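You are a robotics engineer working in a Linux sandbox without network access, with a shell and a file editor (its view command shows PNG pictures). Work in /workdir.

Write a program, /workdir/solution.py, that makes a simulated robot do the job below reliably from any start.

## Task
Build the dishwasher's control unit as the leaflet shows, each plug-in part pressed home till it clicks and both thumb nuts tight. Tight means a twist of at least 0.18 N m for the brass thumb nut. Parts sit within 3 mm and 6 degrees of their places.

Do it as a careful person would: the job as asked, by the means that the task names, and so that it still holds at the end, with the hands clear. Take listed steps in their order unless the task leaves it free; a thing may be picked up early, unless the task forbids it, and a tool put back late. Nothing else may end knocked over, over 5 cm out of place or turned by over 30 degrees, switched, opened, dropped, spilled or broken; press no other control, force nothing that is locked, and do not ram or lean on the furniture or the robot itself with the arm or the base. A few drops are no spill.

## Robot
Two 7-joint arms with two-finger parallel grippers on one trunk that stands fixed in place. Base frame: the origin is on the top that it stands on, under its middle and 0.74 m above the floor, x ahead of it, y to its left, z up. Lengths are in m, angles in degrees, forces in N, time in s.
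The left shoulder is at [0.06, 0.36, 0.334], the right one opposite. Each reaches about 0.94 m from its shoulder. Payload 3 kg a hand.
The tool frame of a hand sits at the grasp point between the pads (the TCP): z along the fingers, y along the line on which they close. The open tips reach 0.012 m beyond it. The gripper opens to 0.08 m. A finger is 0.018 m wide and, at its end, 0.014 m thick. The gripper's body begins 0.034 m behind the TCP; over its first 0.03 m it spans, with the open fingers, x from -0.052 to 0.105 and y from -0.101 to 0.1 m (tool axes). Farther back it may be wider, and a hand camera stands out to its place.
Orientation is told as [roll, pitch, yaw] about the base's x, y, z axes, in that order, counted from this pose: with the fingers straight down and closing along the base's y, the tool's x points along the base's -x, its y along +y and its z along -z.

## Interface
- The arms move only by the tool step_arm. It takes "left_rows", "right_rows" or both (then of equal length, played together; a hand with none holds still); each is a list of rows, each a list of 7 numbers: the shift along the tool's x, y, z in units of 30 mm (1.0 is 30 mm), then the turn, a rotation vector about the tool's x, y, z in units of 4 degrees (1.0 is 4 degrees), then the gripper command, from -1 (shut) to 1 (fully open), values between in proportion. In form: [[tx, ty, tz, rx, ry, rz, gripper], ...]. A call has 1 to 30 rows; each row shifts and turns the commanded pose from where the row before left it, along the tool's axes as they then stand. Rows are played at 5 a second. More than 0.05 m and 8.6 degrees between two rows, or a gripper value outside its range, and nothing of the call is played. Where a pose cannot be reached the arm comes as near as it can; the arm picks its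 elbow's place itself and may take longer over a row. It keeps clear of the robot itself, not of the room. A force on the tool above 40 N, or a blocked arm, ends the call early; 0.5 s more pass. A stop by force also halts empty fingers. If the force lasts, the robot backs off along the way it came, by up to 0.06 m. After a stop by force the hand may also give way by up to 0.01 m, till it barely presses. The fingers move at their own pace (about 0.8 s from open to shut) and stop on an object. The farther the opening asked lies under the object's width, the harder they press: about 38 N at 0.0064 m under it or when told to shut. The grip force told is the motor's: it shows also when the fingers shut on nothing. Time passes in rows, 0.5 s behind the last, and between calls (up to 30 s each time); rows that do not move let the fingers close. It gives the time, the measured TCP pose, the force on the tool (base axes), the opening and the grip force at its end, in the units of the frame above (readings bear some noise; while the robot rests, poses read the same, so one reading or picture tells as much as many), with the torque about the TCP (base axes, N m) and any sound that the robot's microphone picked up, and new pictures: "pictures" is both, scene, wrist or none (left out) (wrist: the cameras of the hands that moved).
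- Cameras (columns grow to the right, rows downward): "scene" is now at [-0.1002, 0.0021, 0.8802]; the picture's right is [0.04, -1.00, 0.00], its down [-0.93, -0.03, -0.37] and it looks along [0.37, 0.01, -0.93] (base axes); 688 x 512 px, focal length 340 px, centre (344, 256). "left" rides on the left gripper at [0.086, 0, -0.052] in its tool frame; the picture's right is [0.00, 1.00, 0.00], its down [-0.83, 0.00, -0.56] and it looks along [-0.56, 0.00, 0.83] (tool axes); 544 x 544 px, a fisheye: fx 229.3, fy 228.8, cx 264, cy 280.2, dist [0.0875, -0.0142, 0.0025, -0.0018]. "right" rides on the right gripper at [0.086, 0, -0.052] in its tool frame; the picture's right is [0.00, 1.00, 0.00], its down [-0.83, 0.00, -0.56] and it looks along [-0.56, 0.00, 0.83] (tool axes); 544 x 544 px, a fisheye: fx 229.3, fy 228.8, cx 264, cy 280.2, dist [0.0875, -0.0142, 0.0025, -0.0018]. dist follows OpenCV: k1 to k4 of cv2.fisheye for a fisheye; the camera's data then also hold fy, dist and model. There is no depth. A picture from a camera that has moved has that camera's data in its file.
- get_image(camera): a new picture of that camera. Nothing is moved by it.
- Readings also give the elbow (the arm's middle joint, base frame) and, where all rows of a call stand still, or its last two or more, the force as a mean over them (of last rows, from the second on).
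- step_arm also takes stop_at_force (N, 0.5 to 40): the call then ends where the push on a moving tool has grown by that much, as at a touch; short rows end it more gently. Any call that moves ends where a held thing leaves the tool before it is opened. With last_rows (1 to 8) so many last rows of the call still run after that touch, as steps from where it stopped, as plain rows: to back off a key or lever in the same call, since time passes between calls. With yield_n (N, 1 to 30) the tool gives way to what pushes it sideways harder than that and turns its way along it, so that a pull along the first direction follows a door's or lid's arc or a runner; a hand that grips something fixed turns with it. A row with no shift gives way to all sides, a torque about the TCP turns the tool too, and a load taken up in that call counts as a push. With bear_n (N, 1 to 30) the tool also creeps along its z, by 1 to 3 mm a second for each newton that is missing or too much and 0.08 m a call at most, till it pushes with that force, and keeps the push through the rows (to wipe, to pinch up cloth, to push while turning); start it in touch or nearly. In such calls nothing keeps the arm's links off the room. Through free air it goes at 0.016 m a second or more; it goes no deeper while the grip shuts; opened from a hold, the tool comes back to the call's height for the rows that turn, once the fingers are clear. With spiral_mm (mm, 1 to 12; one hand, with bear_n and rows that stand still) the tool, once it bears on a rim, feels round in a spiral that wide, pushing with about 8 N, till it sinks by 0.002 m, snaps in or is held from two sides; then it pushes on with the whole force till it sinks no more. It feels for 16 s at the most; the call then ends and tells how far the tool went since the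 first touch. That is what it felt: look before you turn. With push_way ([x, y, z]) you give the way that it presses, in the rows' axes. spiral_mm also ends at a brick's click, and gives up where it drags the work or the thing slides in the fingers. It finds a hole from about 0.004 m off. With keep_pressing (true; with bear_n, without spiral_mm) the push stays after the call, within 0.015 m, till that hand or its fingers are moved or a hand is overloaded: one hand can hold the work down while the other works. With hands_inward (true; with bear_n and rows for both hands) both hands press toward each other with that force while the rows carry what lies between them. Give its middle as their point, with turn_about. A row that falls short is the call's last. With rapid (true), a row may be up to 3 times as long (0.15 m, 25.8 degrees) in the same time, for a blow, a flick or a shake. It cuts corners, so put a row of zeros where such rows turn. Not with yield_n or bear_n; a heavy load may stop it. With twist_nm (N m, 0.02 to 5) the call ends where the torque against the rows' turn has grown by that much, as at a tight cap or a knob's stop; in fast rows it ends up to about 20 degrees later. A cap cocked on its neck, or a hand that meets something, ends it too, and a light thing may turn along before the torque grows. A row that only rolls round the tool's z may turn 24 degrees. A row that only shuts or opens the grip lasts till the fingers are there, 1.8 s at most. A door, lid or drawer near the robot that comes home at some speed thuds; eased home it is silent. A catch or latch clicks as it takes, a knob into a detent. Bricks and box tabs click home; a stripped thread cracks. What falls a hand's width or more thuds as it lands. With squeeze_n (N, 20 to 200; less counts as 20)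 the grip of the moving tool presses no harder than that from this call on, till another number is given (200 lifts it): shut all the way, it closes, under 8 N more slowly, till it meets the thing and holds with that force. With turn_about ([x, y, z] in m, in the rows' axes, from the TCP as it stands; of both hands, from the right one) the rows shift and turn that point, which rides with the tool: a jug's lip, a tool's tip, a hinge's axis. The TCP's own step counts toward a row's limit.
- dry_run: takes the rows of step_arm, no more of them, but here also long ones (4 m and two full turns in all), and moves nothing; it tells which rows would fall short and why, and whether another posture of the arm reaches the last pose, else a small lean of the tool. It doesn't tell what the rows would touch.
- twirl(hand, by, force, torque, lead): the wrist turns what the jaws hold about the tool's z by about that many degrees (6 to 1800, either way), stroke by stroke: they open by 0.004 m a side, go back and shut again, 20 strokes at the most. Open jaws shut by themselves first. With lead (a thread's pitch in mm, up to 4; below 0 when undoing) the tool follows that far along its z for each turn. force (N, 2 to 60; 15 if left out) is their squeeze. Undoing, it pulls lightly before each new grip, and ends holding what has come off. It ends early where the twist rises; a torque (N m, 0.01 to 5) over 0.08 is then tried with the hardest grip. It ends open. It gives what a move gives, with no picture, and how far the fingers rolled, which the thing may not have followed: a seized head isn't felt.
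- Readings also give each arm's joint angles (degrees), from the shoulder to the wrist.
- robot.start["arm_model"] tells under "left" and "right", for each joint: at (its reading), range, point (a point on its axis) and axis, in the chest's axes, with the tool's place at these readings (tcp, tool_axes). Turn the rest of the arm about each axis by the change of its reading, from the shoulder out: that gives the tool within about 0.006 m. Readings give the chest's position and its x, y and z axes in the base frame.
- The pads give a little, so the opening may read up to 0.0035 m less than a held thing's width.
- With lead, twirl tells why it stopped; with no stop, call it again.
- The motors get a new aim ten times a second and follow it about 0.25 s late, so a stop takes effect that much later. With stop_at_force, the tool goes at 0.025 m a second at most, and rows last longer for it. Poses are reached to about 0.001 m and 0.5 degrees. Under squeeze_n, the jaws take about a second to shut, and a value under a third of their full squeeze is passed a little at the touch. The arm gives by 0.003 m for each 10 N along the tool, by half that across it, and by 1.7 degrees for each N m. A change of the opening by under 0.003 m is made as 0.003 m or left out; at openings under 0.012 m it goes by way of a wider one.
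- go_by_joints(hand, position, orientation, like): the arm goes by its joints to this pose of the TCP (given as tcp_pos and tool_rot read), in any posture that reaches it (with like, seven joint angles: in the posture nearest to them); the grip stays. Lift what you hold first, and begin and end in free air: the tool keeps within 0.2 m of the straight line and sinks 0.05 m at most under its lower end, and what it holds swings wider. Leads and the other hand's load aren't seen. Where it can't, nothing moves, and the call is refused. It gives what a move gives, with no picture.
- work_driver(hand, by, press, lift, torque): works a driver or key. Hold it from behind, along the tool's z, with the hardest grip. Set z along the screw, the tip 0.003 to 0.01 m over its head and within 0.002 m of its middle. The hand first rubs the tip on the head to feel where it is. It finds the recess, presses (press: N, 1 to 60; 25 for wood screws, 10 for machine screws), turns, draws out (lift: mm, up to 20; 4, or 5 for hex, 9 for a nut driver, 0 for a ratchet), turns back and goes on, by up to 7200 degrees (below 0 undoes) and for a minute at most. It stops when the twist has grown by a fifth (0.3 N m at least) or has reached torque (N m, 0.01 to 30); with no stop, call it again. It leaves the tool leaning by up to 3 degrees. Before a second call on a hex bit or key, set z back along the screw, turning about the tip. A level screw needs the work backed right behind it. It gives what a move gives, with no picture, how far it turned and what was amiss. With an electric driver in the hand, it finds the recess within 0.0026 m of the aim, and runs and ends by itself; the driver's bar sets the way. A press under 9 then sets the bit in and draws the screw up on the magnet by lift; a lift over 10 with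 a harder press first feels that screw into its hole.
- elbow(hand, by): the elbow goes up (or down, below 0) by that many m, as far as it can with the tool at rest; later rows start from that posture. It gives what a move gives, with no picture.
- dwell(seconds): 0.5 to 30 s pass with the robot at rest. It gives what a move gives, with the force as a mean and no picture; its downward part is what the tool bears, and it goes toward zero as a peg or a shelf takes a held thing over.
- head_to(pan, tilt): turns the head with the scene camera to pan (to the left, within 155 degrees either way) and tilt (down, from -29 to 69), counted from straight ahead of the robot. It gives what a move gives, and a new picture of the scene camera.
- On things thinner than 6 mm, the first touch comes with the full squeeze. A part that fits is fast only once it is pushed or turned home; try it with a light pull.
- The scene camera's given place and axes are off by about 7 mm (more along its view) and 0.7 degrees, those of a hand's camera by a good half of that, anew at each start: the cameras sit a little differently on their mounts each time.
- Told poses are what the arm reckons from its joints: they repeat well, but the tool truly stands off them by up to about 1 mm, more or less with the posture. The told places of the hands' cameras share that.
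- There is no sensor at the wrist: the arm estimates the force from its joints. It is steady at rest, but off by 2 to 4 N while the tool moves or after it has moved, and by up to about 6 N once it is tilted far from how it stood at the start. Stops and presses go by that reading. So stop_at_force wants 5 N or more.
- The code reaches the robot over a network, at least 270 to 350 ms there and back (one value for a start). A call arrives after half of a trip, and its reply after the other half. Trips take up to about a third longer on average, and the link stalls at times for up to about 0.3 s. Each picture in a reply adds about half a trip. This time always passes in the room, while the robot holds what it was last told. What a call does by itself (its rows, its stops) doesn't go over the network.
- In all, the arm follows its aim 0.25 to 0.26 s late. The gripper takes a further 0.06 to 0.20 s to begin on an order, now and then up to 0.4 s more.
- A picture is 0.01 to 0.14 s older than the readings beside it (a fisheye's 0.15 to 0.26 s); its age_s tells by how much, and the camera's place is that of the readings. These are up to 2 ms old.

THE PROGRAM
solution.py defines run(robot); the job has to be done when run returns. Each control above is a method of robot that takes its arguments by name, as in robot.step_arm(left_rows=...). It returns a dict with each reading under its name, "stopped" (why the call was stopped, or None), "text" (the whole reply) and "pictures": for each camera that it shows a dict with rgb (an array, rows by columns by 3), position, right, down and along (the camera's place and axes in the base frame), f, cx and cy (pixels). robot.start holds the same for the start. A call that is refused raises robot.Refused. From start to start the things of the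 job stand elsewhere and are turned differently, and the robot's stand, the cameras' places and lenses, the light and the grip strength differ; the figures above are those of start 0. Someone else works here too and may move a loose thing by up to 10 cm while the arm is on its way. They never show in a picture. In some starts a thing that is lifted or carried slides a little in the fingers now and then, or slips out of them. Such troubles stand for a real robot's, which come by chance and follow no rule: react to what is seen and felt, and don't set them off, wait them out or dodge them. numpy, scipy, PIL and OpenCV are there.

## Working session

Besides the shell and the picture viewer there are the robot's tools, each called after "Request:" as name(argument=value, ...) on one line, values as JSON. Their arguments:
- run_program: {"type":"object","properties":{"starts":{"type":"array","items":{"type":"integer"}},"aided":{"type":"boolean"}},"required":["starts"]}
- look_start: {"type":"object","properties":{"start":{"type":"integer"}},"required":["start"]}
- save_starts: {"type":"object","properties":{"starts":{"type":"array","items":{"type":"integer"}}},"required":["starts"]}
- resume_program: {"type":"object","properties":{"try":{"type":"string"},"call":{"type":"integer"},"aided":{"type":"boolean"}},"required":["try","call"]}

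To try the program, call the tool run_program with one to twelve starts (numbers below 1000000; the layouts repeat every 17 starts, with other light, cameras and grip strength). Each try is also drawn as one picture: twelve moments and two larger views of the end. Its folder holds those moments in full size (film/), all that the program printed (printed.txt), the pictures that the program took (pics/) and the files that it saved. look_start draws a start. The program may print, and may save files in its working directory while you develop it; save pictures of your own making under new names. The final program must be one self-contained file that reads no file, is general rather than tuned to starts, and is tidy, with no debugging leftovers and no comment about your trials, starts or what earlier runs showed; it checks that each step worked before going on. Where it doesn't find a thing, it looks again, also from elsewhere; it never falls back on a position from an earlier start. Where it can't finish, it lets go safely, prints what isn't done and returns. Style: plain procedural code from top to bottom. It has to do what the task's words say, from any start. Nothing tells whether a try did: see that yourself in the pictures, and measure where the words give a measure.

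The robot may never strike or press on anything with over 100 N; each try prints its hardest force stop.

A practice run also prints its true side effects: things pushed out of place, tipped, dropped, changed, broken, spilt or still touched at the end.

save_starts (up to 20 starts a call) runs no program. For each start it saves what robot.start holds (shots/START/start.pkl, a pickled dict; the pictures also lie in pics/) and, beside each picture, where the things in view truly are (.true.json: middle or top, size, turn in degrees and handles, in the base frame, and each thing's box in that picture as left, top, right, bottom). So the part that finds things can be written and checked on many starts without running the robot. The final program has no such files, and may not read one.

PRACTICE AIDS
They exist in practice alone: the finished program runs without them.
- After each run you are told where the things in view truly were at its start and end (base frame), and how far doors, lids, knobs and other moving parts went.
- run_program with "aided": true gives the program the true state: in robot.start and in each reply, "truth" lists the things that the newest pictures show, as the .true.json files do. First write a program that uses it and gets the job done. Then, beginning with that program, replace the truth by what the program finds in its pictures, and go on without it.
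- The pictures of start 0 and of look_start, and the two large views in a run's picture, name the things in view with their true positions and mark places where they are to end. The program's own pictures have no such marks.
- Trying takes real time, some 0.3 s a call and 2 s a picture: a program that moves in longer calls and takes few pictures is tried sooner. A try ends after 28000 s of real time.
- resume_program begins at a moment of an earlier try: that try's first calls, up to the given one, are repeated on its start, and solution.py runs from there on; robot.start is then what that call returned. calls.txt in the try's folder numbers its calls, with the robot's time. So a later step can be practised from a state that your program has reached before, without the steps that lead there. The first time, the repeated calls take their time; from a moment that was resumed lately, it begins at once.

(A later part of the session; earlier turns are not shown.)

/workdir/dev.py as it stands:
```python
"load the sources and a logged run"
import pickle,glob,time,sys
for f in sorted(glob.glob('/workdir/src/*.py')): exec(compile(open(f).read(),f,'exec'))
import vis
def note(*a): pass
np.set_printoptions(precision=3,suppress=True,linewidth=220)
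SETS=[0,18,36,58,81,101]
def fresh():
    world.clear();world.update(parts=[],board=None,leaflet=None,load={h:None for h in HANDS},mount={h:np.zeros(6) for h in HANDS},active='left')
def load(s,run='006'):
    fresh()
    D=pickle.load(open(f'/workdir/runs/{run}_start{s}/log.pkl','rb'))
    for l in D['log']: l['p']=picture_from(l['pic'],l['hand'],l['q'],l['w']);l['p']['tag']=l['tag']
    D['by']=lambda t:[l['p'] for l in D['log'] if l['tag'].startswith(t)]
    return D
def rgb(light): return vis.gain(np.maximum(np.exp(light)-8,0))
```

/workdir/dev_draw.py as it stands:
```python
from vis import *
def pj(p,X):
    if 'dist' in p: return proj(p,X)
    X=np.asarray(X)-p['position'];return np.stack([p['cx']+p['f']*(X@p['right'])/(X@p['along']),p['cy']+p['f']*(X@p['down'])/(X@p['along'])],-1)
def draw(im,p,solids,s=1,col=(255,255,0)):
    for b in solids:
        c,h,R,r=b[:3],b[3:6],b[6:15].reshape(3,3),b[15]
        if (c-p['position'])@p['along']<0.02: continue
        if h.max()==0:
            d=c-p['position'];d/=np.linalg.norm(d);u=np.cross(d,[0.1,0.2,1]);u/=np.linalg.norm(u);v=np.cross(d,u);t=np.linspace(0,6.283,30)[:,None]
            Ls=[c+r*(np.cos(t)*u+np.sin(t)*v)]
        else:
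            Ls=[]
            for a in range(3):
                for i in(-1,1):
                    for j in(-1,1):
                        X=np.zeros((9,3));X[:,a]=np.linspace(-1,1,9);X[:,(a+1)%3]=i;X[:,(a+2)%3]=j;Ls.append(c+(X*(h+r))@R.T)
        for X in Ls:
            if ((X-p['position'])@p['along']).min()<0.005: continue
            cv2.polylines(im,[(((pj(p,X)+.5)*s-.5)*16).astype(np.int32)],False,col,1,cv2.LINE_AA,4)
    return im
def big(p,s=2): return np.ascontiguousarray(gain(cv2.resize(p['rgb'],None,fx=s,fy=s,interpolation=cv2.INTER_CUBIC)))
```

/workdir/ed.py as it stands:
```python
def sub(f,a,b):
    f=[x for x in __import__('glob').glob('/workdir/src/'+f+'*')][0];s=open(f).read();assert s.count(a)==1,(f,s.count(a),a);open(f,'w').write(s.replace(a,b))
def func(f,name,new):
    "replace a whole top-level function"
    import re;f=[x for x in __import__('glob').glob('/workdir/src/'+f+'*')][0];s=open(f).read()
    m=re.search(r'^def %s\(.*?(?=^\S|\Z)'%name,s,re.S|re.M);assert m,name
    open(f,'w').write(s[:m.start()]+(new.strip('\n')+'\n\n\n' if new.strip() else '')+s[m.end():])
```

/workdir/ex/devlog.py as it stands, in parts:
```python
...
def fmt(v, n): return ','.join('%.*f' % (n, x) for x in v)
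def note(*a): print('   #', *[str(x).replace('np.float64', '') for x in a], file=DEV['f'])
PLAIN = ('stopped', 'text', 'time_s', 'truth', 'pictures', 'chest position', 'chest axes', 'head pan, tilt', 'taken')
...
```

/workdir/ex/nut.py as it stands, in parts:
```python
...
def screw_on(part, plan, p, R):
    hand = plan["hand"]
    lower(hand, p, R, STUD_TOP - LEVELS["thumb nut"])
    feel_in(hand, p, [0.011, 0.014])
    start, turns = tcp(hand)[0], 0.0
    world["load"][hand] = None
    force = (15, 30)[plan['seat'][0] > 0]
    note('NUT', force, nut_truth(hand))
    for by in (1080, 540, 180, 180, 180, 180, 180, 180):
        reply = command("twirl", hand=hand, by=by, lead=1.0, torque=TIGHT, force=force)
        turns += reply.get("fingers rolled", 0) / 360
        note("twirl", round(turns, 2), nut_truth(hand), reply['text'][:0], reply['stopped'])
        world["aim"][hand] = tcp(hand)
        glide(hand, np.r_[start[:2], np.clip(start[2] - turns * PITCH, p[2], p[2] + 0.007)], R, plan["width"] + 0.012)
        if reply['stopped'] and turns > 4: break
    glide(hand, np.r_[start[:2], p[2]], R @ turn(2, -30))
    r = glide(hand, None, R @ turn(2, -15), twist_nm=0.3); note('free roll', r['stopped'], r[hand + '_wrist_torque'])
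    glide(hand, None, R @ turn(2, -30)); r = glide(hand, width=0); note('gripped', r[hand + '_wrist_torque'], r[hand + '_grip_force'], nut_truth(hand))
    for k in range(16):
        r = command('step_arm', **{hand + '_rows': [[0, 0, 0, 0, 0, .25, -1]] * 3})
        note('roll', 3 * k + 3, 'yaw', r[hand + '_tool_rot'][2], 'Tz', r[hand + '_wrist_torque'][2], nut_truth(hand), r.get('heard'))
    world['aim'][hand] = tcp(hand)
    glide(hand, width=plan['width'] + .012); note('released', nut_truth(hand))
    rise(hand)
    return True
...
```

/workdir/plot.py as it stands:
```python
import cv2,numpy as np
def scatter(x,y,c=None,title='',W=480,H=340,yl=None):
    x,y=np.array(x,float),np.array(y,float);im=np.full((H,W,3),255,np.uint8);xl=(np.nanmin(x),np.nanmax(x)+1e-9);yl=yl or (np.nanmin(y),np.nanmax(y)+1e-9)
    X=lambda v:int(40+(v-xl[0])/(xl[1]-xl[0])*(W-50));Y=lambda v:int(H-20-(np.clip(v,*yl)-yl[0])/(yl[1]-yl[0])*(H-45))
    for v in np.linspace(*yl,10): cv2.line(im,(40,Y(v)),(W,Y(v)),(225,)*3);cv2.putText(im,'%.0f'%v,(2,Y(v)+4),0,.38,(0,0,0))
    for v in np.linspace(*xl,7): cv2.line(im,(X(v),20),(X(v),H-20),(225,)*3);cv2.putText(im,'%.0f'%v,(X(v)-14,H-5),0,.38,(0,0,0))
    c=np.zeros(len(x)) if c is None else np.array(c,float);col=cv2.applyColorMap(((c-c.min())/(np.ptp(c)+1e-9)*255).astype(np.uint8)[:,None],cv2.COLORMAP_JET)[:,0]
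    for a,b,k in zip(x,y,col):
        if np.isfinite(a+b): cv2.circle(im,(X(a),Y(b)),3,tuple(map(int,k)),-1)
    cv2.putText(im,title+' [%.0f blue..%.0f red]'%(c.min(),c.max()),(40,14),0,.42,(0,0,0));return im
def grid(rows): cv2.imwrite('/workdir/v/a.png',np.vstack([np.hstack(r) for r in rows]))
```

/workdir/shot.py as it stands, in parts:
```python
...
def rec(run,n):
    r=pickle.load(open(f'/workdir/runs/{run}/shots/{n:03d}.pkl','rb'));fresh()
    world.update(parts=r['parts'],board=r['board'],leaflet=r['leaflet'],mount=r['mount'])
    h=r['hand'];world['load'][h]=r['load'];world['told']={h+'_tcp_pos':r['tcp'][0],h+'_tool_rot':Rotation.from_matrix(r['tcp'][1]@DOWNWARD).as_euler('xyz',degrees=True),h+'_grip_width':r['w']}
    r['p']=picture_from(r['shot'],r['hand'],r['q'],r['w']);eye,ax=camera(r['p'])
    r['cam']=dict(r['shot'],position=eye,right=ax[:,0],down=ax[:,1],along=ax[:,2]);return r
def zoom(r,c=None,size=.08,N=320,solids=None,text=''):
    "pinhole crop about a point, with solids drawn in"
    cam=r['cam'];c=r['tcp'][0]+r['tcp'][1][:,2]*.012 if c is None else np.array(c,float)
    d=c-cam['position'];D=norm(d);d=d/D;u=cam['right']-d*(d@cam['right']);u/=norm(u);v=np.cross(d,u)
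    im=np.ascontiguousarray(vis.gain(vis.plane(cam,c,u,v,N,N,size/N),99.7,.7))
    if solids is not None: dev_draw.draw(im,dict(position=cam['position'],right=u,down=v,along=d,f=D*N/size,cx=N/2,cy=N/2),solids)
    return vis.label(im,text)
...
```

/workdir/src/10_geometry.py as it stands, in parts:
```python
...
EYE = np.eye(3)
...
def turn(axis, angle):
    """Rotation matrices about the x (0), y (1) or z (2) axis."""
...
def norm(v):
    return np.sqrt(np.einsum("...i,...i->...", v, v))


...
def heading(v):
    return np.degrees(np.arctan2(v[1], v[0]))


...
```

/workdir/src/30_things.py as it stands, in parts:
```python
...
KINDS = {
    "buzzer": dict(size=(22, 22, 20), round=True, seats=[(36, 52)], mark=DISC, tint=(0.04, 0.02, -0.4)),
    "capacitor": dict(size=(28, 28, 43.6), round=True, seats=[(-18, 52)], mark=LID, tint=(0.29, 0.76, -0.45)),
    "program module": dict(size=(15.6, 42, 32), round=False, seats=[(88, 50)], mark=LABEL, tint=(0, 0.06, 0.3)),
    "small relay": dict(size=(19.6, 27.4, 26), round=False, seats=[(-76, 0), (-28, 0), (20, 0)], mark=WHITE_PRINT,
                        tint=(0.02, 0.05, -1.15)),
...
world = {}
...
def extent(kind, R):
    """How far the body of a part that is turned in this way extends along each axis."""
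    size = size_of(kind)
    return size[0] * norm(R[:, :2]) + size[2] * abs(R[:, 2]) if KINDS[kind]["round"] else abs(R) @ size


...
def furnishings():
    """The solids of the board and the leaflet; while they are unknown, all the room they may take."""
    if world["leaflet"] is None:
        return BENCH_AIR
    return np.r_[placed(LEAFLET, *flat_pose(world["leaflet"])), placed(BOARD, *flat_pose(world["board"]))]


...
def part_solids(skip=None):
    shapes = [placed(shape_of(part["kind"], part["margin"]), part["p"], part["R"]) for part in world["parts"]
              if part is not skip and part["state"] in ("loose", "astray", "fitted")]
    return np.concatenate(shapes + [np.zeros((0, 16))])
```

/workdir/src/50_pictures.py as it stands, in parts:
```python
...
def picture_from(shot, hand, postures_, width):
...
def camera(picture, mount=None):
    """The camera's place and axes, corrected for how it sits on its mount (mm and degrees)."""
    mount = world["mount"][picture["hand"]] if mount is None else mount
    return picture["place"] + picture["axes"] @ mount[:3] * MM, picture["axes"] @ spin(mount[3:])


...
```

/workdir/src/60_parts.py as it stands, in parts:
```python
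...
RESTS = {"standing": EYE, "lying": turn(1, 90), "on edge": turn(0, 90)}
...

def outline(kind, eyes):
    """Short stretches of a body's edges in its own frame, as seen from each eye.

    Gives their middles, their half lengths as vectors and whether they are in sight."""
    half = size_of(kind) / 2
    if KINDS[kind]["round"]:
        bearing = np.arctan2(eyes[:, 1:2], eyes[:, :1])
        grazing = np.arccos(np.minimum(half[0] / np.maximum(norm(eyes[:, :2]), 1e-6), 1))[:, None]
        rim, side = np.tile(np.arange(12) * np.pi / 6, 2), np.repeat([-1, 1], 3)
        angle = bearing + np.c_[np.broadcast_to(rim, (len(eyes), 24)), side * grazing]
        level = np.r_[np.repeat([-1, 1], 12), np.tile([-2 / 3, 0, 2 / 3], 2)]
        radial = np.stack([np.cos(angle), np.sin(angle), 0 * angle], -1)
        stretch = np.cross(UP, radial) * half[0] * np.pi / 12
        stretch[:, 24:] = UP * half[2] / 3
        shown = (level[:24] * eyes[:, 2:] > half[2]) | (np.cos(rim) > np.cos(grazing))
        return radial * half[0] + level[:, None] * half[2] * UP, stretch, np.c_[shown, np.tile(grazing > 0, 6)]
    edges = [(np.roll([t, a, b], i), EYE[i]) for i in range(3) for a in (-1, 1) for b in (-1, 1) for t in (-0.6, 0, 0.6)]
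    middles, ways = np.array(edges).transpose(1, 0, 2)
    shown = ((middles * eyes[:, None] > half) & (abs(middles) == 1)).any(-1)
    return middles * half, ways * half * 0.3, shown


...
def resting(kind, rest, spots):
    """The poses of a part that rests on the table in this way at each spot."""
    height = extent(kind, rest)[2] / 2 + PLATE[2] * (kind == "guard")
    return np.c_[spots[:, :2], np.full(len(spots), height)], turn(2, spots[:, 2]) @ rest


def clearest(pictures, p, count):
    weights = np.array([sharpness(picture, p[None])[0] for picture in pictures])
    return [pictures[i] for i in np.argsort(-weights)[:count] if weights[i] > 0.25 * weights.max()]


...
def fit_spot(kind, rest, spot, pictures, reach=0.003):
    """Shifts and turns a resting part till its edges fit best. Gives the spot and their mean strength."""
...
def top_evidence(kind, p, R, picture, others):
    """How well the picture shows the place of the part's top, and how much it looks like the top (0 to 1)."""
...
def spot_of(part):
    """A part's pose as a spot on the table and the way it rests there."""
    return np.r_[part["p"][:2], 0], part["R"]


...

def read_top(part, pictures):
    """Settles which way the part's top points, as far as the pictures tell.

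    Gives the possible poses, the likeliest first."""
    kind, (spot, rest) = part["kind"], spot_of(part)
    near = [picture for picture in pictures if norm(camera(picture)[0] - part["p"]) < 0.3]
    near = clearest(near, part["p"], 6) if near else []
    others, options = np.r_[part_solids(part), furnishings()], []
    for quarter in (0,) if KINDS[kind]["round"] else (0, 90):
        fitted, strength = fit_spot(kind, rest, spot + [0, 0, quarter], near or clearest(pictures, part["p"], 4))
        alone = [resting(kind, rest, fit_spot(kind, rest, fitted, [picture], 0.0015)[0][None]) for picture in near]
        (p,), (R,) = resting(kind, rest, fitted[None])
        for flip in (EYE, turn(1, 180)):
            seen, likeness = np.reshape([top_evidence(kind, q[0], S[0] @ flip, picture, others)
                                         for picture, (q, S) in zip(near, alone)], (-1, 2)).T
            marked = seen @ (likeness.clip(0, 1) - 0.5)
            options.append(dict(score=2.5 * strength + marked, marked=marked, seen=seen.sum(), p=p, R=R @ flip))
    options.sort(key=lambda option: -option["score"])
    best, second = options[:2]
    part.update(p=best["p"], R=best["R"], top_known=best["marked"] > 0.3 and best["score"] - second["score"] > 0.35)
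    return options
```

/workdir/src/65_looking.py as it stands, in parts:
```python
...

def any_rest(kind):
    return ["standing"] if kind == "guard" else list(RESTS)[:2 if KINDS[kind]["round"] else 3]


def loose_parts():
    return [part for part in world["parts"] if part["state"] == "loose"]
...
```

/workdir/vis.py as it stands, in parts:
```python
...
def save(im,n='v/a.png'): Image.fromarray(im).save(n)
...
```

```bash
cd /workdir; for s in 50 21 53; do echo "== $s"; grep -E "# (NUT|twirl|free roll|gripped|roll|released)" runs/018_start$s/log.txt | sed -E "s/ *# //; s/the twist at the wrist rose to the torque asked for/STOP/; s/ None$//; s/roll ([0-9]+) yaw [-0-9.]+ Tz/\1:/; s/\(0\.0//; s/\)//; s/ +/ /g" | tr '\n' '|' | sed 's/NUT/\nNUT/g; s/free roll/\n  free/g'; echo; done
```

```text
== 50

NUT 15 8, 20.0|twirl 2.67 78, 145.0 |twirl 4.17 76, -41.0 |twirl 4.67 76, 149.0 |twirl 5.17 75, -31.0 |twirl 5.67 75, 149.0 |twirl 6.11 74, 7.0 STOP|
  free None [0.08, 0.04, -0.03]|gripped [-0.24, -0.08, -0.11] 28.6 74, 7.0|3: 0.15 74, 7.0|6: 0.01 74, 7.0|9: -0.04 74, 7.0|12: -0.13 74, 7.0|15: 0.05 74, 7.0|18: 0.3 74, 7.0|21: 0.38 74, 5.0|24: 0.3 74, 4.0|27: 0.29 74, 3.0|30: 0.28 74, 3.0|33: 0.35 74, 3.0|36: 0.28 74, 3.0|39: 0.17 74, 3.0|42: 0.15 74, 3.0|45: 0.07 74, 3.0|48: 0.18 74, 3.0|released 74, 3.0|
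NUT 30|twirl 3.0 None |twirl 4.5 None |twirl 5.0 None |twirl 5.5 None |twirl 5.95 None STOP|
  free None [0.03, -0.01, -0.02]|gripped [0.05, 0.13, 0.11] 28.6|3: 0.48 None|6: 0.28 None|9: 0.2 None|12: 0.07 None|15: -0.07 None|18: -0.01 None|21: -0.08 None|24: 0.05 None|27: -0.17 None|30: -0.26 None|33: -0.06 None|36: 0.19 None|39: 0.16 None|42: 0.13 None|45: 0.06 None|48: 0.04 None|released|
== 21

NUT 15 8, 65.0|twirl 2.75 78, 156.0 |twirl 4.25 76, -25.0 |twirl 4.75 76, 155.0 |twirl 5.25 75, -25.0 |twirl 5.75 75, 156.0 |twirl 6.06 74, 56.0 STOP|
  free None [0.0, 0.08, -0.11]|gripped [-0.14, 0.17, -0.12] 27.0 74, 56.0|3: 0.34 74, 56.0|6: 0.42 74, 56.0|9: 0.45 74, 54.0|12: 0.29 74, 52.0|15: 0.24 74, 52.0|18: 0.12 74, 52.0|21: 0.12 74, 52.0|24: 0.22 74, 51.0|27: 0.3 74, 51.0|30: 0.22 74, 51.0|33: 0.08 74, 51.0|36: 0.21 74, 51.0|39: 0.11 74, 51.0|42: 0.18 74, 51.0|45: 0.15 74, 51.0|48: 0.5 74, 51.0|released 74, 51.0|
NUT 30|twirl 3.0 None |twirl 4.5 None |twirl 5.0 None |twirl 5.5 None |twirl 6.0 None |twirl 6.03 None STOP|
  free None [-0.21, -0.08, 0.07]|gripped [-0.16, -0.1, -0.1] 27.7|3: 0.12 None|6: 0.19 None|9: 0.37 None|12: 0.39 None|15: 0.48 None|18: 0.37 None|21: 0.39 None|24: 0.25 None|27: 0.32 None|30: 0.26 None|33: 0.22 None|36: 0.19 None|39: 0.09 None|42: 0.01 None|45: 0.16 None|48: 0.2 None|released|
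== 53

NUT 15|twirl 2.72 None |twirl 4.22 None |twirl 4.72 None |twirl 5.22 None |twirl 5.72 None |twirl 6.09 None STOP|
  free None [-0.13, -0.23, -0.11]|gripped [-0.2, -0.13, 0.05] 34.1|3: -0.15 None|6: 0.09 None|9: 0.33 None|12: 0.21 None|15: 0.52 None|18: 0.34 None|21: 0.29 None|24: 0.32 None|27: 0.05 None|30: 0.0 None|33: 0.18 None|36: 0.15 None|39: 0.22 None|42: -0.06 None|45: -0.11 None|48: -0.04 None|released|
NUT 30 8, -163.0|twirl 2.81 78, -92.0 |twirl 4.31 76, 89.0 |twirl 4.81 76, -92.0 |twirl 5.31 75, 88.0 |twirl 5.81 75, -91.0 |twirl 5.98 74, -176.0 STOP|
  free None [0.02, 0.03, -0.11]|gripped [-0.36, -0.37, -0.28] 34.0 74, -176.0|3: 0.0 74, -177.0|6: 0.12 74, -177.0|9: 0.05 74, -177.0|12: -0.28 74, -177.0|15: -0.19 74, -177.0|18: 0.05 74, -177.0|21: 0.19 74, -177.0|24: 0.3 74, -178.0|27: 0.43 74, -180.0|30: 0.33 74, 179.0|33: 0.32 74, 179.0|36: 0.3 74, 179.0|39: 0.19 74, 178.0|42: 0.21 74, 178.0|45: 0.17 74, 178.0|48: -0.07 74, 178.0|released 74, 178.0|
```

```bash
cd /workdir && export OMP_NUM_THREADS=1; cat > t24.py <<'EOF'
exec(open('/workdir/shot.py').read())
run='017_start40'
ims=[]
for n in (24,41,44,45,46,47,48,49,50,51,52,53,54,55,56):
    r=rec(run,n);b=[p for p in r['parts'] if p['kind']=='buzzer'][0];ims.append(zoom(r,b['p'],.06,240,None,'%d %s'%(n,b['R'][:,2].round(1))))
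vis.save(np.vstack([np.hstack(ims[i:i+5]) for i in (0,5,10)]))
EOF
python3 t24.py
```

```text
(no output)
```

View /workdir/v/a.png

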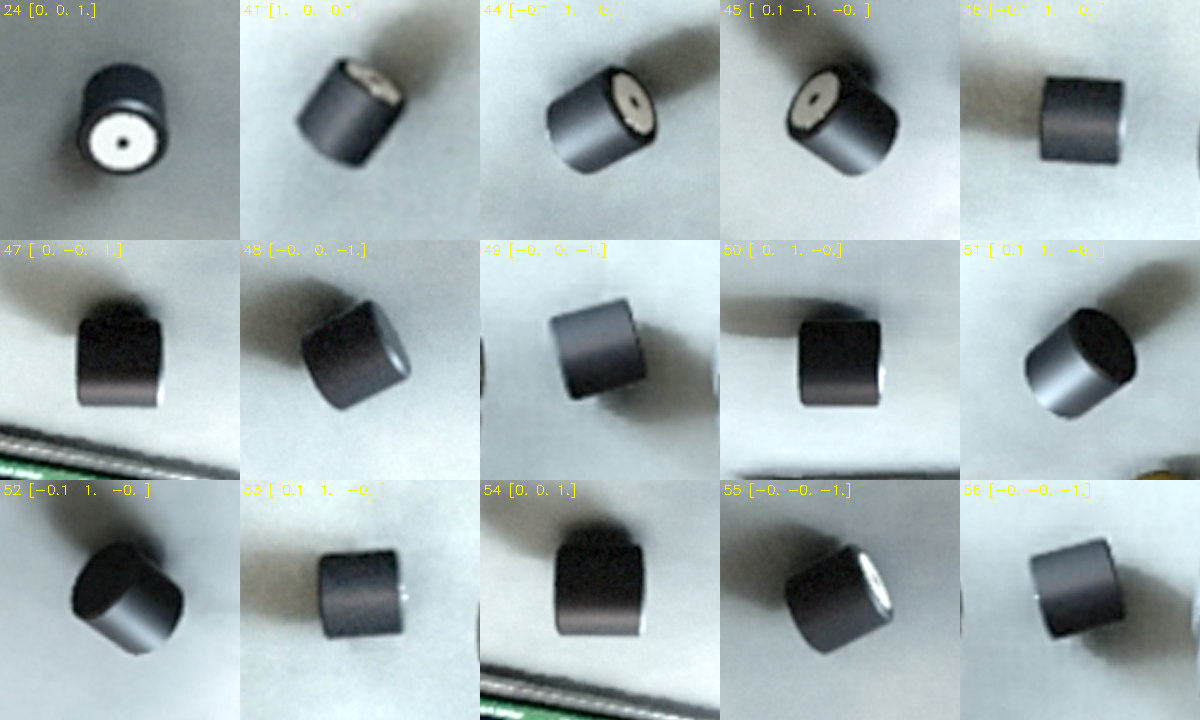

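```bash
cd /workdir && export OMP_NUM_THREADS=1 && cat > /tmp/e2.py <<'EOF'
import sys; sys.path.insert(0,'/workdir')
from ed import *
func('60','read_top','''def look_alikes(kind, R):
    """The ways a part may rest that are hard to tell from this one, which comes first."""
    yaw = heading(R[:, abs(R[2]).argmin()] if not KINDS[kind]["round"] else R[:, 2])
    yaws = np.arange(0, 180, 20 if KINDS[kind]["round"] and abs(R[2, 2]) > 0.7 else 90) + yaw
    ways = [R]
    for rest in (turn(2, yaw) @ RESTS[name] for name in any_rest(kind) for yaw in yaws):
        same = [abs(rest.T @ way).diagonal()[2 * KINDS[kind]["round"]:].min() > 0.99 for way in ways]
        if abs(extent(kind, rest)[2] - extent(kind, R)[2]) < 0.005 and not any(same):
            ways.append(rest)
    return ways


def read_top(part, pictures):
    """Settles how the part rests and which way its top points, as far as the pictures tell.

    Gives the possible poses, the likeliest first."""
    kind, (spot, believed) = part["kind"], spot_of(part)
    near = [picture for picture in pictures if norm(camera(picture)[0] - part["p"]) < 0.3]
    near = clearest(near, part["p"], 6) if near else []
    others, options = np.r_[part_solids(part), furnishings()], []
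    for rest in look_alikes(kind, believed):
        fitted, strength = fit_spot(kind, rest, spot, near or clearest(pictures, part["p"], 4))
        alone = [resting(kind, rest, fit_spot(kind, rest, fitted, [picture], 0.0015)[0][None]) for picture in near]
        (p,), (R,) = resting(kind, rest, fitted[None])
        for flip in (EYE, turn(1, 180)):
            seen, likeness = np.reshape([top_evidence(kind, q[0], S[0] @ flip, picture, others)
                                         for picture, (q, S) in zip(near, alone)], (-1, 2)).T
            marked = seen @ (likeness.clip(0, 1) - 0.5)
            options.append(dict(score=2.5 * strength + marked, marked=marked, seen=seen.sum(), p=p, R=R @ flip))
    options.sort(key=lambda option: -option["score"])
    best = options[0]
    rival = next(option for option in options if abs(option["R"].T @ best["R"]).diagonal().min() < 0.8
                 and not KINDS[kind]["round"] or option["R"][:, 2] @ best["R"][:, 2] < 0.8)
    part.update(p=best["p"], R=best["R"], top_known=best["marked"] > 0.3 and best["score"] - rival["score"] > 0.35)
    return options
''')
# any_rest moves next to RESTS
func('65','any_rest','')
sub('60','def outline(kind, eyes):','''def any_rest(kind):
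    return ["standing"] if kind == "guard" else list(RESTS)[:2 if KINDS[kind]["round"] else 3]


def outline(kind, eyes):''')
EOF
python3 /tmp/e2.py; cat dev.py | head -30; cat > t25.py <<'EOF'
"regression of read_top on logged runs: the pictures before each grasp"
import sys,re
exec(open('/workdir/shot.py').read())
import time
for run in sys.argv[1:]:
    L=open(f'runs/{run}/log.txt').read().split('\n');last=None;done=set();out=[];t0=time.time();n=0
    for i,l in enumerate(L):
        m=re.match(r'\d+ pic (\d+)',l)
        if m: last=int(m[1])
        m=re.match(r'\s+# plan ([a-z ]+) \(.*?\) \[(.*?)\] \[(.*?)\] \(',l)
        if not m or not KINDS[m[1]]['mark']: continue
        kind=m[1];p=np.array(m[2].split(),float);top=np.array(m[3].split(),float)
        if (kind,last) in done or not os.path.exists(f'runs/{run}/shots/{last+1:03d}.pkl'): continue
        done.add((kind,last))
        r=rec(run,last+1);part=min((q for q in world['parts'] if q['kind']==kind and 'p' in q),key=lambda q:norm(q['p']-p))
        if part['state']!='loose': continue
        pics=[]
        for k in range(max(part['since'],last-29),last+1):
            s=pickle.load(open(f'runs/{run}/shots/{k:03d}.pkl','rb'));pics.append(picture_from(s['shot'],s['hand'],s['q'],s['w']))
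        R0=part['R'];o=read_top(part,pics);n+=1
        same=part['R'][:,2]@R0[:,2]>.9 and (KINDS[kind]['round'] or abs(part['R'][:,0]@R0[:,0])>.9)
        if not same or not part['top_known']: print(' ',run,last,kind,'was',R0[:,2].round(1),'same' if same else 'NOW',part['R'][:,2].round(1),part['top_known'],[(round(x['score'],2),round(x['marked'],2),x['R'][:,2].round(0).tolist()) for x in o[:3]])
        if run=='017_start40' and n>6: break
    print(run,n,'cases',round(time.time()-t0),'s')
EOF
(python3 t25.py 017_start40 017_start53 017_start52 014_start33 > /tmp/a.txt 2>&1 &) ; python3 t25.py 017_start21 017_start50 014_start37 > /tmp/b.txt 2>&1; sleep 20; cat /tmp/a.txt /tmp/b.txt | sed 's/np.float64//g' | cut -c1-230
```

```text
"load the sources and a logged run"
import pickle,glob,time,sys
for f in sorted(glob.glob('/workdir/src/*.py')): exec(compile(open(f).read(),f,'exec'))
import vis
def note(*a): pass
np.set_printoptions(precision=3,suppress=True,linewidth=220)
SETS=[0,18,36,58,81,101]
def fresh():
    world.clear();world.update(parts=[],board=None,leaflet=None,load={h:None for h in HANDS},mount={h:np.zeros(6) for h in HANDS},active='left')
def load(s,run='006'):
    fresh()
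    D=pickle.load(open(f'/workdir/runs/{run}_start{s}/log.pkl','rb'))
    for l in D['log']: l['p']=picture_from(l['pic'],l['hand'],l['q'],l['w']);l['p']['tag']=l['tag']
    D['by']=lambda t:[l['p'] for l in D['log'] if l['tag'].startswith(t)]
    return D
def rgb(light): return vis.gain(np.maximum(np.exp(light)-8,0))
Traceback (most recent call last):
  File "/workdir/t25.py", line 13, in <module>
    if (kind,last) in done or not os.path.exists(f'runs/{run}/shots/{last+1:03d}.pkl'): continue
                                  ^^
NameError: name 'os' is not defined. Did you forget to import 'os'?
Traceback (most recent call last):
  File "/workdir/t25.py", line 13, in <module>
    if (kind,last) in done or not os.path.exists(f'runs/{run}/shots/{last+1:03d}.pkl'): continue
                                  ^^
NameError: name 'os' is not defined. Did you forget to import 'os'?
```

```bash
cd /workdir && export OMP_NUM_THREADS=1 && sed -i 's/^import sys,re/import sys,re,os/' t25.py && (python3 t25.py 017_start40 017_start53 017_start52 014_start33 > /tmp/a.txt 2>&1 & python3 t25.py 017_start21 017_start50 014_start37 > /tmp/b.txt 2>&1; wait); cat /tmp/a.txt /tmp/b.txt | sed 's/np.float64//g; s/-0\.0/0/g; s/\.0\([],]\)/\1/g' | cut -c1-230
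```

```text
  017_start40 45 buzzer was [-0.1  1.   0. ] NOW [ 1.  0. -0.] False [((5.29), (0.25), [1, 0, 0]), ((5.04), (0.0), [-1, 0, 0]), ((3.8), (0.0), [0, 0, -1])]
  017_start40 48 buzzer was [-0.  0. -1.] NOW [-0.9 -0.5  0. ] False [((4.68), (0.0), [-1, -1, 0]), ((4.68), (0.0), [1, 1, 0]), ((4.68), (0.0), [-1, -1, 0])]
  017_start40 52 buzzer was [ 0.1  1.  -0. ] NOW [-1. -0.  0.] False [((5.19), (0.0), [-1, 0, 0]), ((4.23), (-0.97), [1, 0, 0]), ((3.82), (0.0), [0, 0, -1])]
  017_start40 55 buzzer was [-0. -0. -1.] NOW [0.9 0.5 0. ] False [((4.89), (0.0), [1, 1, 0]), ((4.89), (0.0), [-1, -1, 0]), ((4.89), (0.0), [1, 1, 0])]
  017_start40 59 buzzer was [-0.  1. -0.] NOW [ 1. -0. -0.] False [((5.44), (0.25), [1, 0, 0]), ((5.19), (0.0), [-1, 0, 0]), ((3.83), (0.0), [0, 0, -1])]
  017_start40 62 buzzer was [ 0. -0. -1.] NOW [0.9 0.5 0. ] False [((4.65), (0.0), [1, 1, 0]), ((4.65), (0.0), [-1, -1, 0]), ((4.65), (0.0), [1, 1, 0])]
017_start40 7 cases 5 s
  017_start53 39 program module was [-0.5  0.9  0. ] same [-0.5  0.9  0. ] False [((4.7), (0.0), [0, 1, 0]), ((4.7), (0.0), [0, -1, 0]), ((2.36), (0.0), [-1, 0, 0])]
  017_start53 50 small relay was [-0.  1.  0.] same [-0.  1.  0.] False [((5.37), (0.19), [0, 1, 0]), ((4.86), (-0.29), [-1, 0, 0]), ((4.71), (-0.44), [1, 0, 0])]
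  017_start53 52 small relay was [0.9 0.5 0. ] same [0.9 0.5 0. ] False [((5.7), (0.0), [1, 0, 0]), ((5.7), (0.0), [-1, 0, 0]), ((4.97), (0.0), [0, 1, 0])]
017_start53 26 cases 22 s
  017_start52 33 capacitor was [-0.9  0.5  0. ] same [-0.9  0.5  0. ] False [((4.15), (0.0), [-1, 1, 0]), ((4.15), (0.0), [1, -1, 0]), ((1.24), (0.0), [-1, -1, 0])]
  017_start52 39 capacitor was [-0.8  0.6  0. ] same [-0.8  0.6  0. ] False [((4.07), (0.13), [-1, 1, 0]), ((3.55), (-0.38), [1, -1, 0]), ((1.91), (0.0), [1, 1, 0])]
  017_start52 48 program module was [ 0.5 -0.9 -0. ] same [ 0.5 -0.9 -0. ] False [((4.39), (0.0), [1, -1, 0]), ((4.01), (-0.38), [-1, 1, 0]), ((2.6), (0.0), [-1, -1, 0])]
  017_start52 61 small relay was [-0.8 -0.5 -0. ] same [-0.8 -0.6 -0. ] False [((5.05), (0.0), [-1, -1, 0]), ((4.91), (-0.13), [-1, 1, 0]), ((4.07), (-0.98), [1, -1, 0])]
  017_start52 63 small relay was [-0.5 -0.9 -0. ] same [-0.5 -0.9 -0. ] False [((4.94), (0.0), [0, -1, 0]), ((4.94), (0.0), [0, 1, 0]), ((4.47), (0.0), [-1, 0, 0])]
  017_start52 65 small relay was [ 0.5 -0.9 -0. ] same [ 0.5 -0.9 -0. ] False [((5.74), (0.0), [1, -1, 0]), ((5.74), (0.0), [-1, 1, 0]), ((5.18), (0.0), [-1, 0, 0])]
  017_start52 83 small relay was [-0.9 -0.5 -0. ] same [-0.9 -0.5 -0. ] False [((5.71), (0.0), [-1, -1, 0]), ((5.71), (0.0), [1, 1, 0]), ((5.31), (-0.39), [1, -1, 0])]
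  017_start52 100 red fuse was [-0.9 -0.5 -0. ] same [-0.9 -0.5 -0. ] False [((5.05), (0.0), [-1, 0, 0]), ((4.5), (-0.1), [-1, 1, 0]), ((4.1), (-0.5), [1, -1, 0])]
  017_start52 102 red fuse was [-0. -1. -0.] same [-0. -1. -0.] False [((5.22), (0.0), [0, -1, 0]), ((4.72), (-0.5), [0, 1, 0]), ((4.06), (0.0), [-1, 0, 0])]
017_start52 31 cases 25 s
  014_start33 52 small relay was [-0.9 -0.4 -0. ] same [-0.9 -0.4 -0. ] False [((5.67), (0.0), [-1, 0, 0]), ((4.96), (-0.72), [1, 0, 0]), ((4.86), (-0.26), [0, 1, 0])]
  014_start33 60 small relay was [-0.9 -0.4 -0. ] same [-0.9 -0.4 -0. ] False [((5.37), (0.0), [-1, 0, 0]), ((4.74), (-0.64), [1, 0, 0]), ((4.59), (-0.32), [0, -1, 0])]
  014_start33 62 small relay was [-1.  0. -0.] same [-1.  0. -0.] False [((5.31), (0.0), [-1, 0, 0]), ((5.31), (0.0), [1, 0, 0]), ((4.33), (0.0), [0, 1, 0])]
  014_start33 71 small relay was [ 0.8 -0.6 -0. ] same [ 0.8 -0.6 -0. ] False [((5.25), (0.0), [1, -1, 0]), ((4.5), (-0.75), [-1, 1, 0]), ((3.69), (0.0), [-1, -1, 0])]
  014_start33 95 yellow fuse was [0. 1. 0.] same [0. 1. 0.] False [((4.63), (0.0), [0, 1, 0]), ((3.52), (-1.11), [0, -1, 0]), ((3.32), (05), [-1, 0, 0])]
  014_start33 97 yellow fuse was [-0.5 -0.9  0. ] same [-0.5 -0.9  0. ] False [((4.85), (0.0), [-1, -1, 0]), ((4.35), (-0.5), [1, 1, 0]), ((3.8), (0.0), [1, 0, 0])]
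  014_start33 109 blue jumper was [ 0.5 -0.9  0. ] same [ 0.5 -0.9  0. ] False [((5.01), (0.0), [1, -1, 0]), ((4.61), (-0.38), [1, 0, 0]), ((4.51), (-0.5), [-1, 1, 0])]
014_start33 32 cases 31 s
  017_start21 36 capacitor was [ 0.8 -0.6 -0. ] same [ 0.8 -0.5 -0. ] False [((4.07), (0.0), [1, -1, 0]), ((4.07), (0.0), [-1, 1, 0]), ((1.86), (0.0), [0, -1, 0])]
  017_start21 37 capacitor was [ 0.9 -0.5 -0. ] same [ 0.9 -0.5 -0. ] False [((3.91), (0.0), [1, 0, 0]), ((3.91), (0.0), [-1, 0, 0]), ((1.62), (0.13), [0, 1, 0])]
  017_start21 53 small relay was [0.5 0.9 0. ] same [0.5 0.9 0. ] False [((5.14), (0.0), [1, 1, 0]), ((4.77), (0.0), [-1, 1, 0]), ((4.77), (0.0), [1, -1, 0])]
017_start21 25 cases 21 s
  017_start50 53 program module was [ 0.2 -1.  -0. ] same [ 0.2 -1.  -0. ] False [((5.56), (0.05), [0, -1, 0]), ((5.11), (-0.4), [0, 1, 0]), ((3.57), (0.67), [1, 0, 0])]
  017_start50 55 program module was [ 0.5 -0.9 -0. ] same [ 0.5 -0.9 -0. ] False [((4.8), (0.0), [1, -1, 0]), ((4.39), (-0.41), [-1, 1, 0]), ((2.36), (0.0), [-1, -1, 0])]
  017_start50 62 small relay was [-0.5 -0.9 -0. ] same [-0.5 -0.9 -0. ] False [((4.84), (0.21), [0, -1, 0]), ((4.64), (0.0), [0, 1, 0]), ((4.12), (0.0), [-1, 0, 0])]
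  017_start50 70 small relay was [-0.9 -0.3 -0. ] same [-0.9 -0.3 -0. ] False [((5.39), (0.0), [-1, 0, 0]), ((4.9), (0.0), [0, 1, 0]), ((4.41), (-0.49), [0, -1, 0])]
  017_start50 77 small relay was [-0.9 -0.4 -0. ] same [-0.9 -0.4 -0. ] False [((5.09), (0.14), [-1, 0, 0]), ((4.88), (08), [1, 0, 0]), ((4.7), (0.0), [0, -1, 0])]
  017_start50 85 small relay was [-0.9 -0.4 -0. ] same [-0.9 -0.4 -0. ] False [((5.06), (0.0), [-1, 0, 0]), ((4.39), (-0.23), [0, -1, 0]), ((4.32), (-0.74), [1, 0, 0])]
  017_start50 94 small relay was [-1.  0.  0.] same [-1.  0.  0.] False [((5.58), (0.22), [-1, 0, 0]), ((4.65), (-0.32), [0, -1, 0]), ((4.61), (-0.36), [0, 1, 0])]
  017_start50 96 small relay was [1. 0. 0.] same [1. 0. 0.] False [((5.3), (0.0), [1, 0, 0]), ((5.3), (0.0), [-1, 0, 0]), ((4.93), (0.0), [0, 1, 0])]
  017_start50 103 small relay was [-0.6 -0.8 -0. ] same [-0.6 -0.8 -0. ] False [((4.78), (01), [-1, -1, 0]), ((4.76), (0.01), [1, -1, 0]), ((4.21), (-0.58), [1, 1, 0])]
  017_start50 105 small relay was [ 0.9 -0.5 -0. ] NOW [-0.5 -0.9  0. ] False [((5.04), (0.0), [0, -1, 0]), ((5.04), (0.0), [0, 1, 0]), ((4.29), (0.0), [1, 0, 0])]
  017_start50 108 small relay was [ 0. -0. -1.] same [ 0. -0. -1.] False [((5.04), (0.0), [0, 0, -1]), ((4.96), (0.0), [0, 1, 0]), ((4.96), (0.0), [0, -1, 0])]
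  017_start50 132 yellow fuse was [0. 1. 0.] same [0. 1. 0.] False [((4.93), (0.02), [0, 1, 0]), ((3.76), (-1.14), [0, -1, 0]), ((3.24), (-0.38), [-1, 0, 0])]
  017_start50 134 yellow fuse was [-0.5 -0.9  0. ] same [-0.5 -0.9  0. ] False [((5.17), (0.0), [0, -1, 0]), ((4.67), (-0.5), [0, 1, 0]), ((4.04), (0.0), [1, 0, 0])]
  017_start50 147 blue jumper was [ 1. -0.  0.] same [ 1. -0.  0.] False [((4.44), (0.0), [1, 0, 0]), ((3.95), (-0.5), [0, 1, 0]), ((3.95), (-0.5), [0, -1, 0])]
017_start50 39 cases 31 s
  014_start37 32 capacitor was [ 0.8 -0.6 -0. ] same [ 0.8 -0.6 -0. ] False [((4.09), (0.2), [1, -1, 0]), ((3.89), (0.0), [-1, 1, 0]), ((2.0), (0.0), [0, 1, 0])]
  014_start37 42 program module was [-0.9  0.5 -0. ] same [-0.9  0.5 -0. ] False [((5.11), (0.25), [-1, 0, 0]), ((4.86), (0.0), [1, 0, 0]), ((2.77), (0.0), [1, 1, 0])]
  014_start37 51 small relay was [-0.5  0.9 -0. ] same [-0.5  0.9 -0. ] False [((5.3), (0.0), [-1, 1, 0]), ((5.3), (0.0), [1, -1, 0]), ((5.16), (0.0), [1, 1, 0])]
  014_start37 68 small relay was [ 0. -1. -0.] same [ 0. -1. -0.] False [((5.71), (0.0), [0, -1, 0]), ((5.24), (-0.47), [0, 1, 0]), ((5.2), (0.0), [-1, 0, 0])]
  014_start37 77 small relay was [ 0. -0.  1.] NOW [-0. -1. -0.] False [((5.61), (0.0), [0, -1, 0]), ((5.34), (-0.27), [0, 1, 0]), ((5.3), (0.07), [0, 0, 1])]
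014_start37 26 cases 23 s
```

```bash
cd /workdir && export OMP_NUM_THREADS=1 && cat > /tmp/e3.py <<'EOF'
import sys; sys.path.insert(0,'/workdir')
from ed import *
sub('60','''        (p,), (R,) = resting(kind, rest, fitted[None])
        for flip''','''        (p,), (R,) = resting(kind, rest, fitted[None])
        merit = 2.5 * strength - 0.3 * (abs(p[2] - part["p"][2]) > 0.0003)
        for flip''')
sub('60','score=2.5 * strength + marked','score=merit + marked')
EOF
python3 /tmp/e3.py; cat t16.py; cat ex/probe.py | head -40; cat runs/*/swings.txt | wc -l
```

```text
exec(open('/workdir/dev.py').read())
import json
from plot import *
S=[(f.split('/')[1],json.loads(l)) for f in glob.glob('runs/01[04]*/swings.txt') for l in open(f)]
FEET=np.array([part for y in (360,-360) for part in (solid((58,y,75),(.01,.01,55),101),solid((60,y,240),(.01,.01,70),85),solid((-45,y,30),(55,50,25),60))])
rows=[]
for run,(n,h,ok,q0,like,q1,qo,w) in S:
    q=np.linspace(q0,like,20);p,R=frames(h,q)[6];H=placed(hand_solids(w),p,R);A=arm_solids(h,q,2)
    g=[clearance(H,FEET),clearance(A,FEET),folding(h,q),clearance(np.concatenate([H,A],1),whole_arm(OTHER[h],np.array(qo))),clearance(np.concatenate([H,A],1),STAND[:8]),clearance(H,arm_solids(h,q[-1])[:5])]
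    rows.append([ok]+[x[-1]*1000 for x in g]+[x.min()*1000 for x in g]+[np.minimum(q-LOW,HIGH-q).min()])
r=np.array(rows);pickle.dump((S,r),open('/tmp/sw.pkl','wb'))
ok=r[:,0]==1;print(ok.sum(),(~ok).sum())
for i,n in enumerate(['hand-feet','arm-feet','fold','other','mast','hand-own']): print(n,'goal',np.percentile(r[ok,1+i],[0,.3,1,5]),'path',np.percentile(r[ok,7+i],[0,.3,1,5]))
un=~ok&(r[:,7]>2)
print(un.sum());seen=set()
for i in np.flatnonzero(un):
    k=tuple(np.round(np.array(S[i][1][4])/6))
    if k not in seen: seen.add(k);print(S[i][0][4:],S[i][1][0],S[i][1][1][0],r[i,1:].round(0).astype(int),np.array(S[i][1][3]).round().astype(int),np.array(S[i][1][4]).round().astype(int))
import re
def probe_line(hand, a, b, R, n=29):
    p0, R0 = world['aim'][hand]
    rows = [[*(R0.T @ (a - p0) / .03), *(spin_of(R0.T @ R) / 4), world['grip'][hand]]] + [[*(R.T @ (b - a) / n / .03), 0, 0, 0, world['grip'][hand]]] * n
    t = world['robot'].r.dry_run(**{hand + '_rows': np.array(rows, float).tolist()})['text']
    m = re.search(r'\(row (\d+): (.*?); short by ([\d.]+) m', t)
    return (int(m[1]), m[2], float(m[3])) if m else (None, t, 0)
def fit(kind, seat):
    g = np.random.default_rng(0); out = []; hand = 'right'
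    for name, c, bearings in (('other', SHOULDER['left'], (-100, -50, 0)), ('own', SHOULDER['right'], (-40, 10, 60, 100)), ('mast', np.zeros(3), (-130, -70, -20, 30, 80))):
        c = c * [1, 1, 0]
        for bearing in bearings:
            for yaw in (0, 90, 180, 270):
                u = turn(2, bearing) @ [1, 0, 0]; best = None
                for r, tilt in ((.3, 0), (.34, 0), (.3, 20), (.3, -20)):
                    R = tool(bearing + yaw, tilt); p = c + r * u + .15 * UP
                    s = stance(hand, p, R, surroundings(hand))
                    if s and (best is None or s[1] < best[1] - 1): best = s
                if not best or not travel(hand, best[0]): continue
                glide(hand, width=g.choice([.025, .04, .06]))
                for k in range(26):
                    b = bearing + g.uniform(-28, 28); u = turn(2, b) @ [1, 0, 0]
                    R = tool(b + yaw + g.uniform(-45, 45), g.choice([0, 0, g.uniform(-35, 60), g.uniform(-35, 60)])); z = g.choice([.015, g.uniform(.012, .04), g.uniform(.02, .1)])
                    a, e = c + .28 * u + z * UP, c + .02 * u + z * UP
                    row, why, short = probe_line(hand, a, e, R)
                    if row and row > 2 and 'body' in why:
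                        a, e = a + (e - a) * (row - 2.2) / 29, a + (e - a) * (row - .8) / 29
                        row2, why2, short = probe_line(hand, a, e, R, 14)
                        if row2 and row2 > 1: out.append(dict(name=name, p=a + (e - a) * (row2 - 1.5) / 14, R=R, why=why2, q=joints(hand), w=opening(hand), u=u))
                    else: out.append(dict(name=name, p=a + (e - a) * ((row or 31) - 2) / 29, R=R, why='X ' + why, row=row, q=joints(hand), w=opening(hand), u=u))
                pickle.dump(out, open('probe.pkl', 'wb'))
    world['steps'] = []
    return False
4877
```

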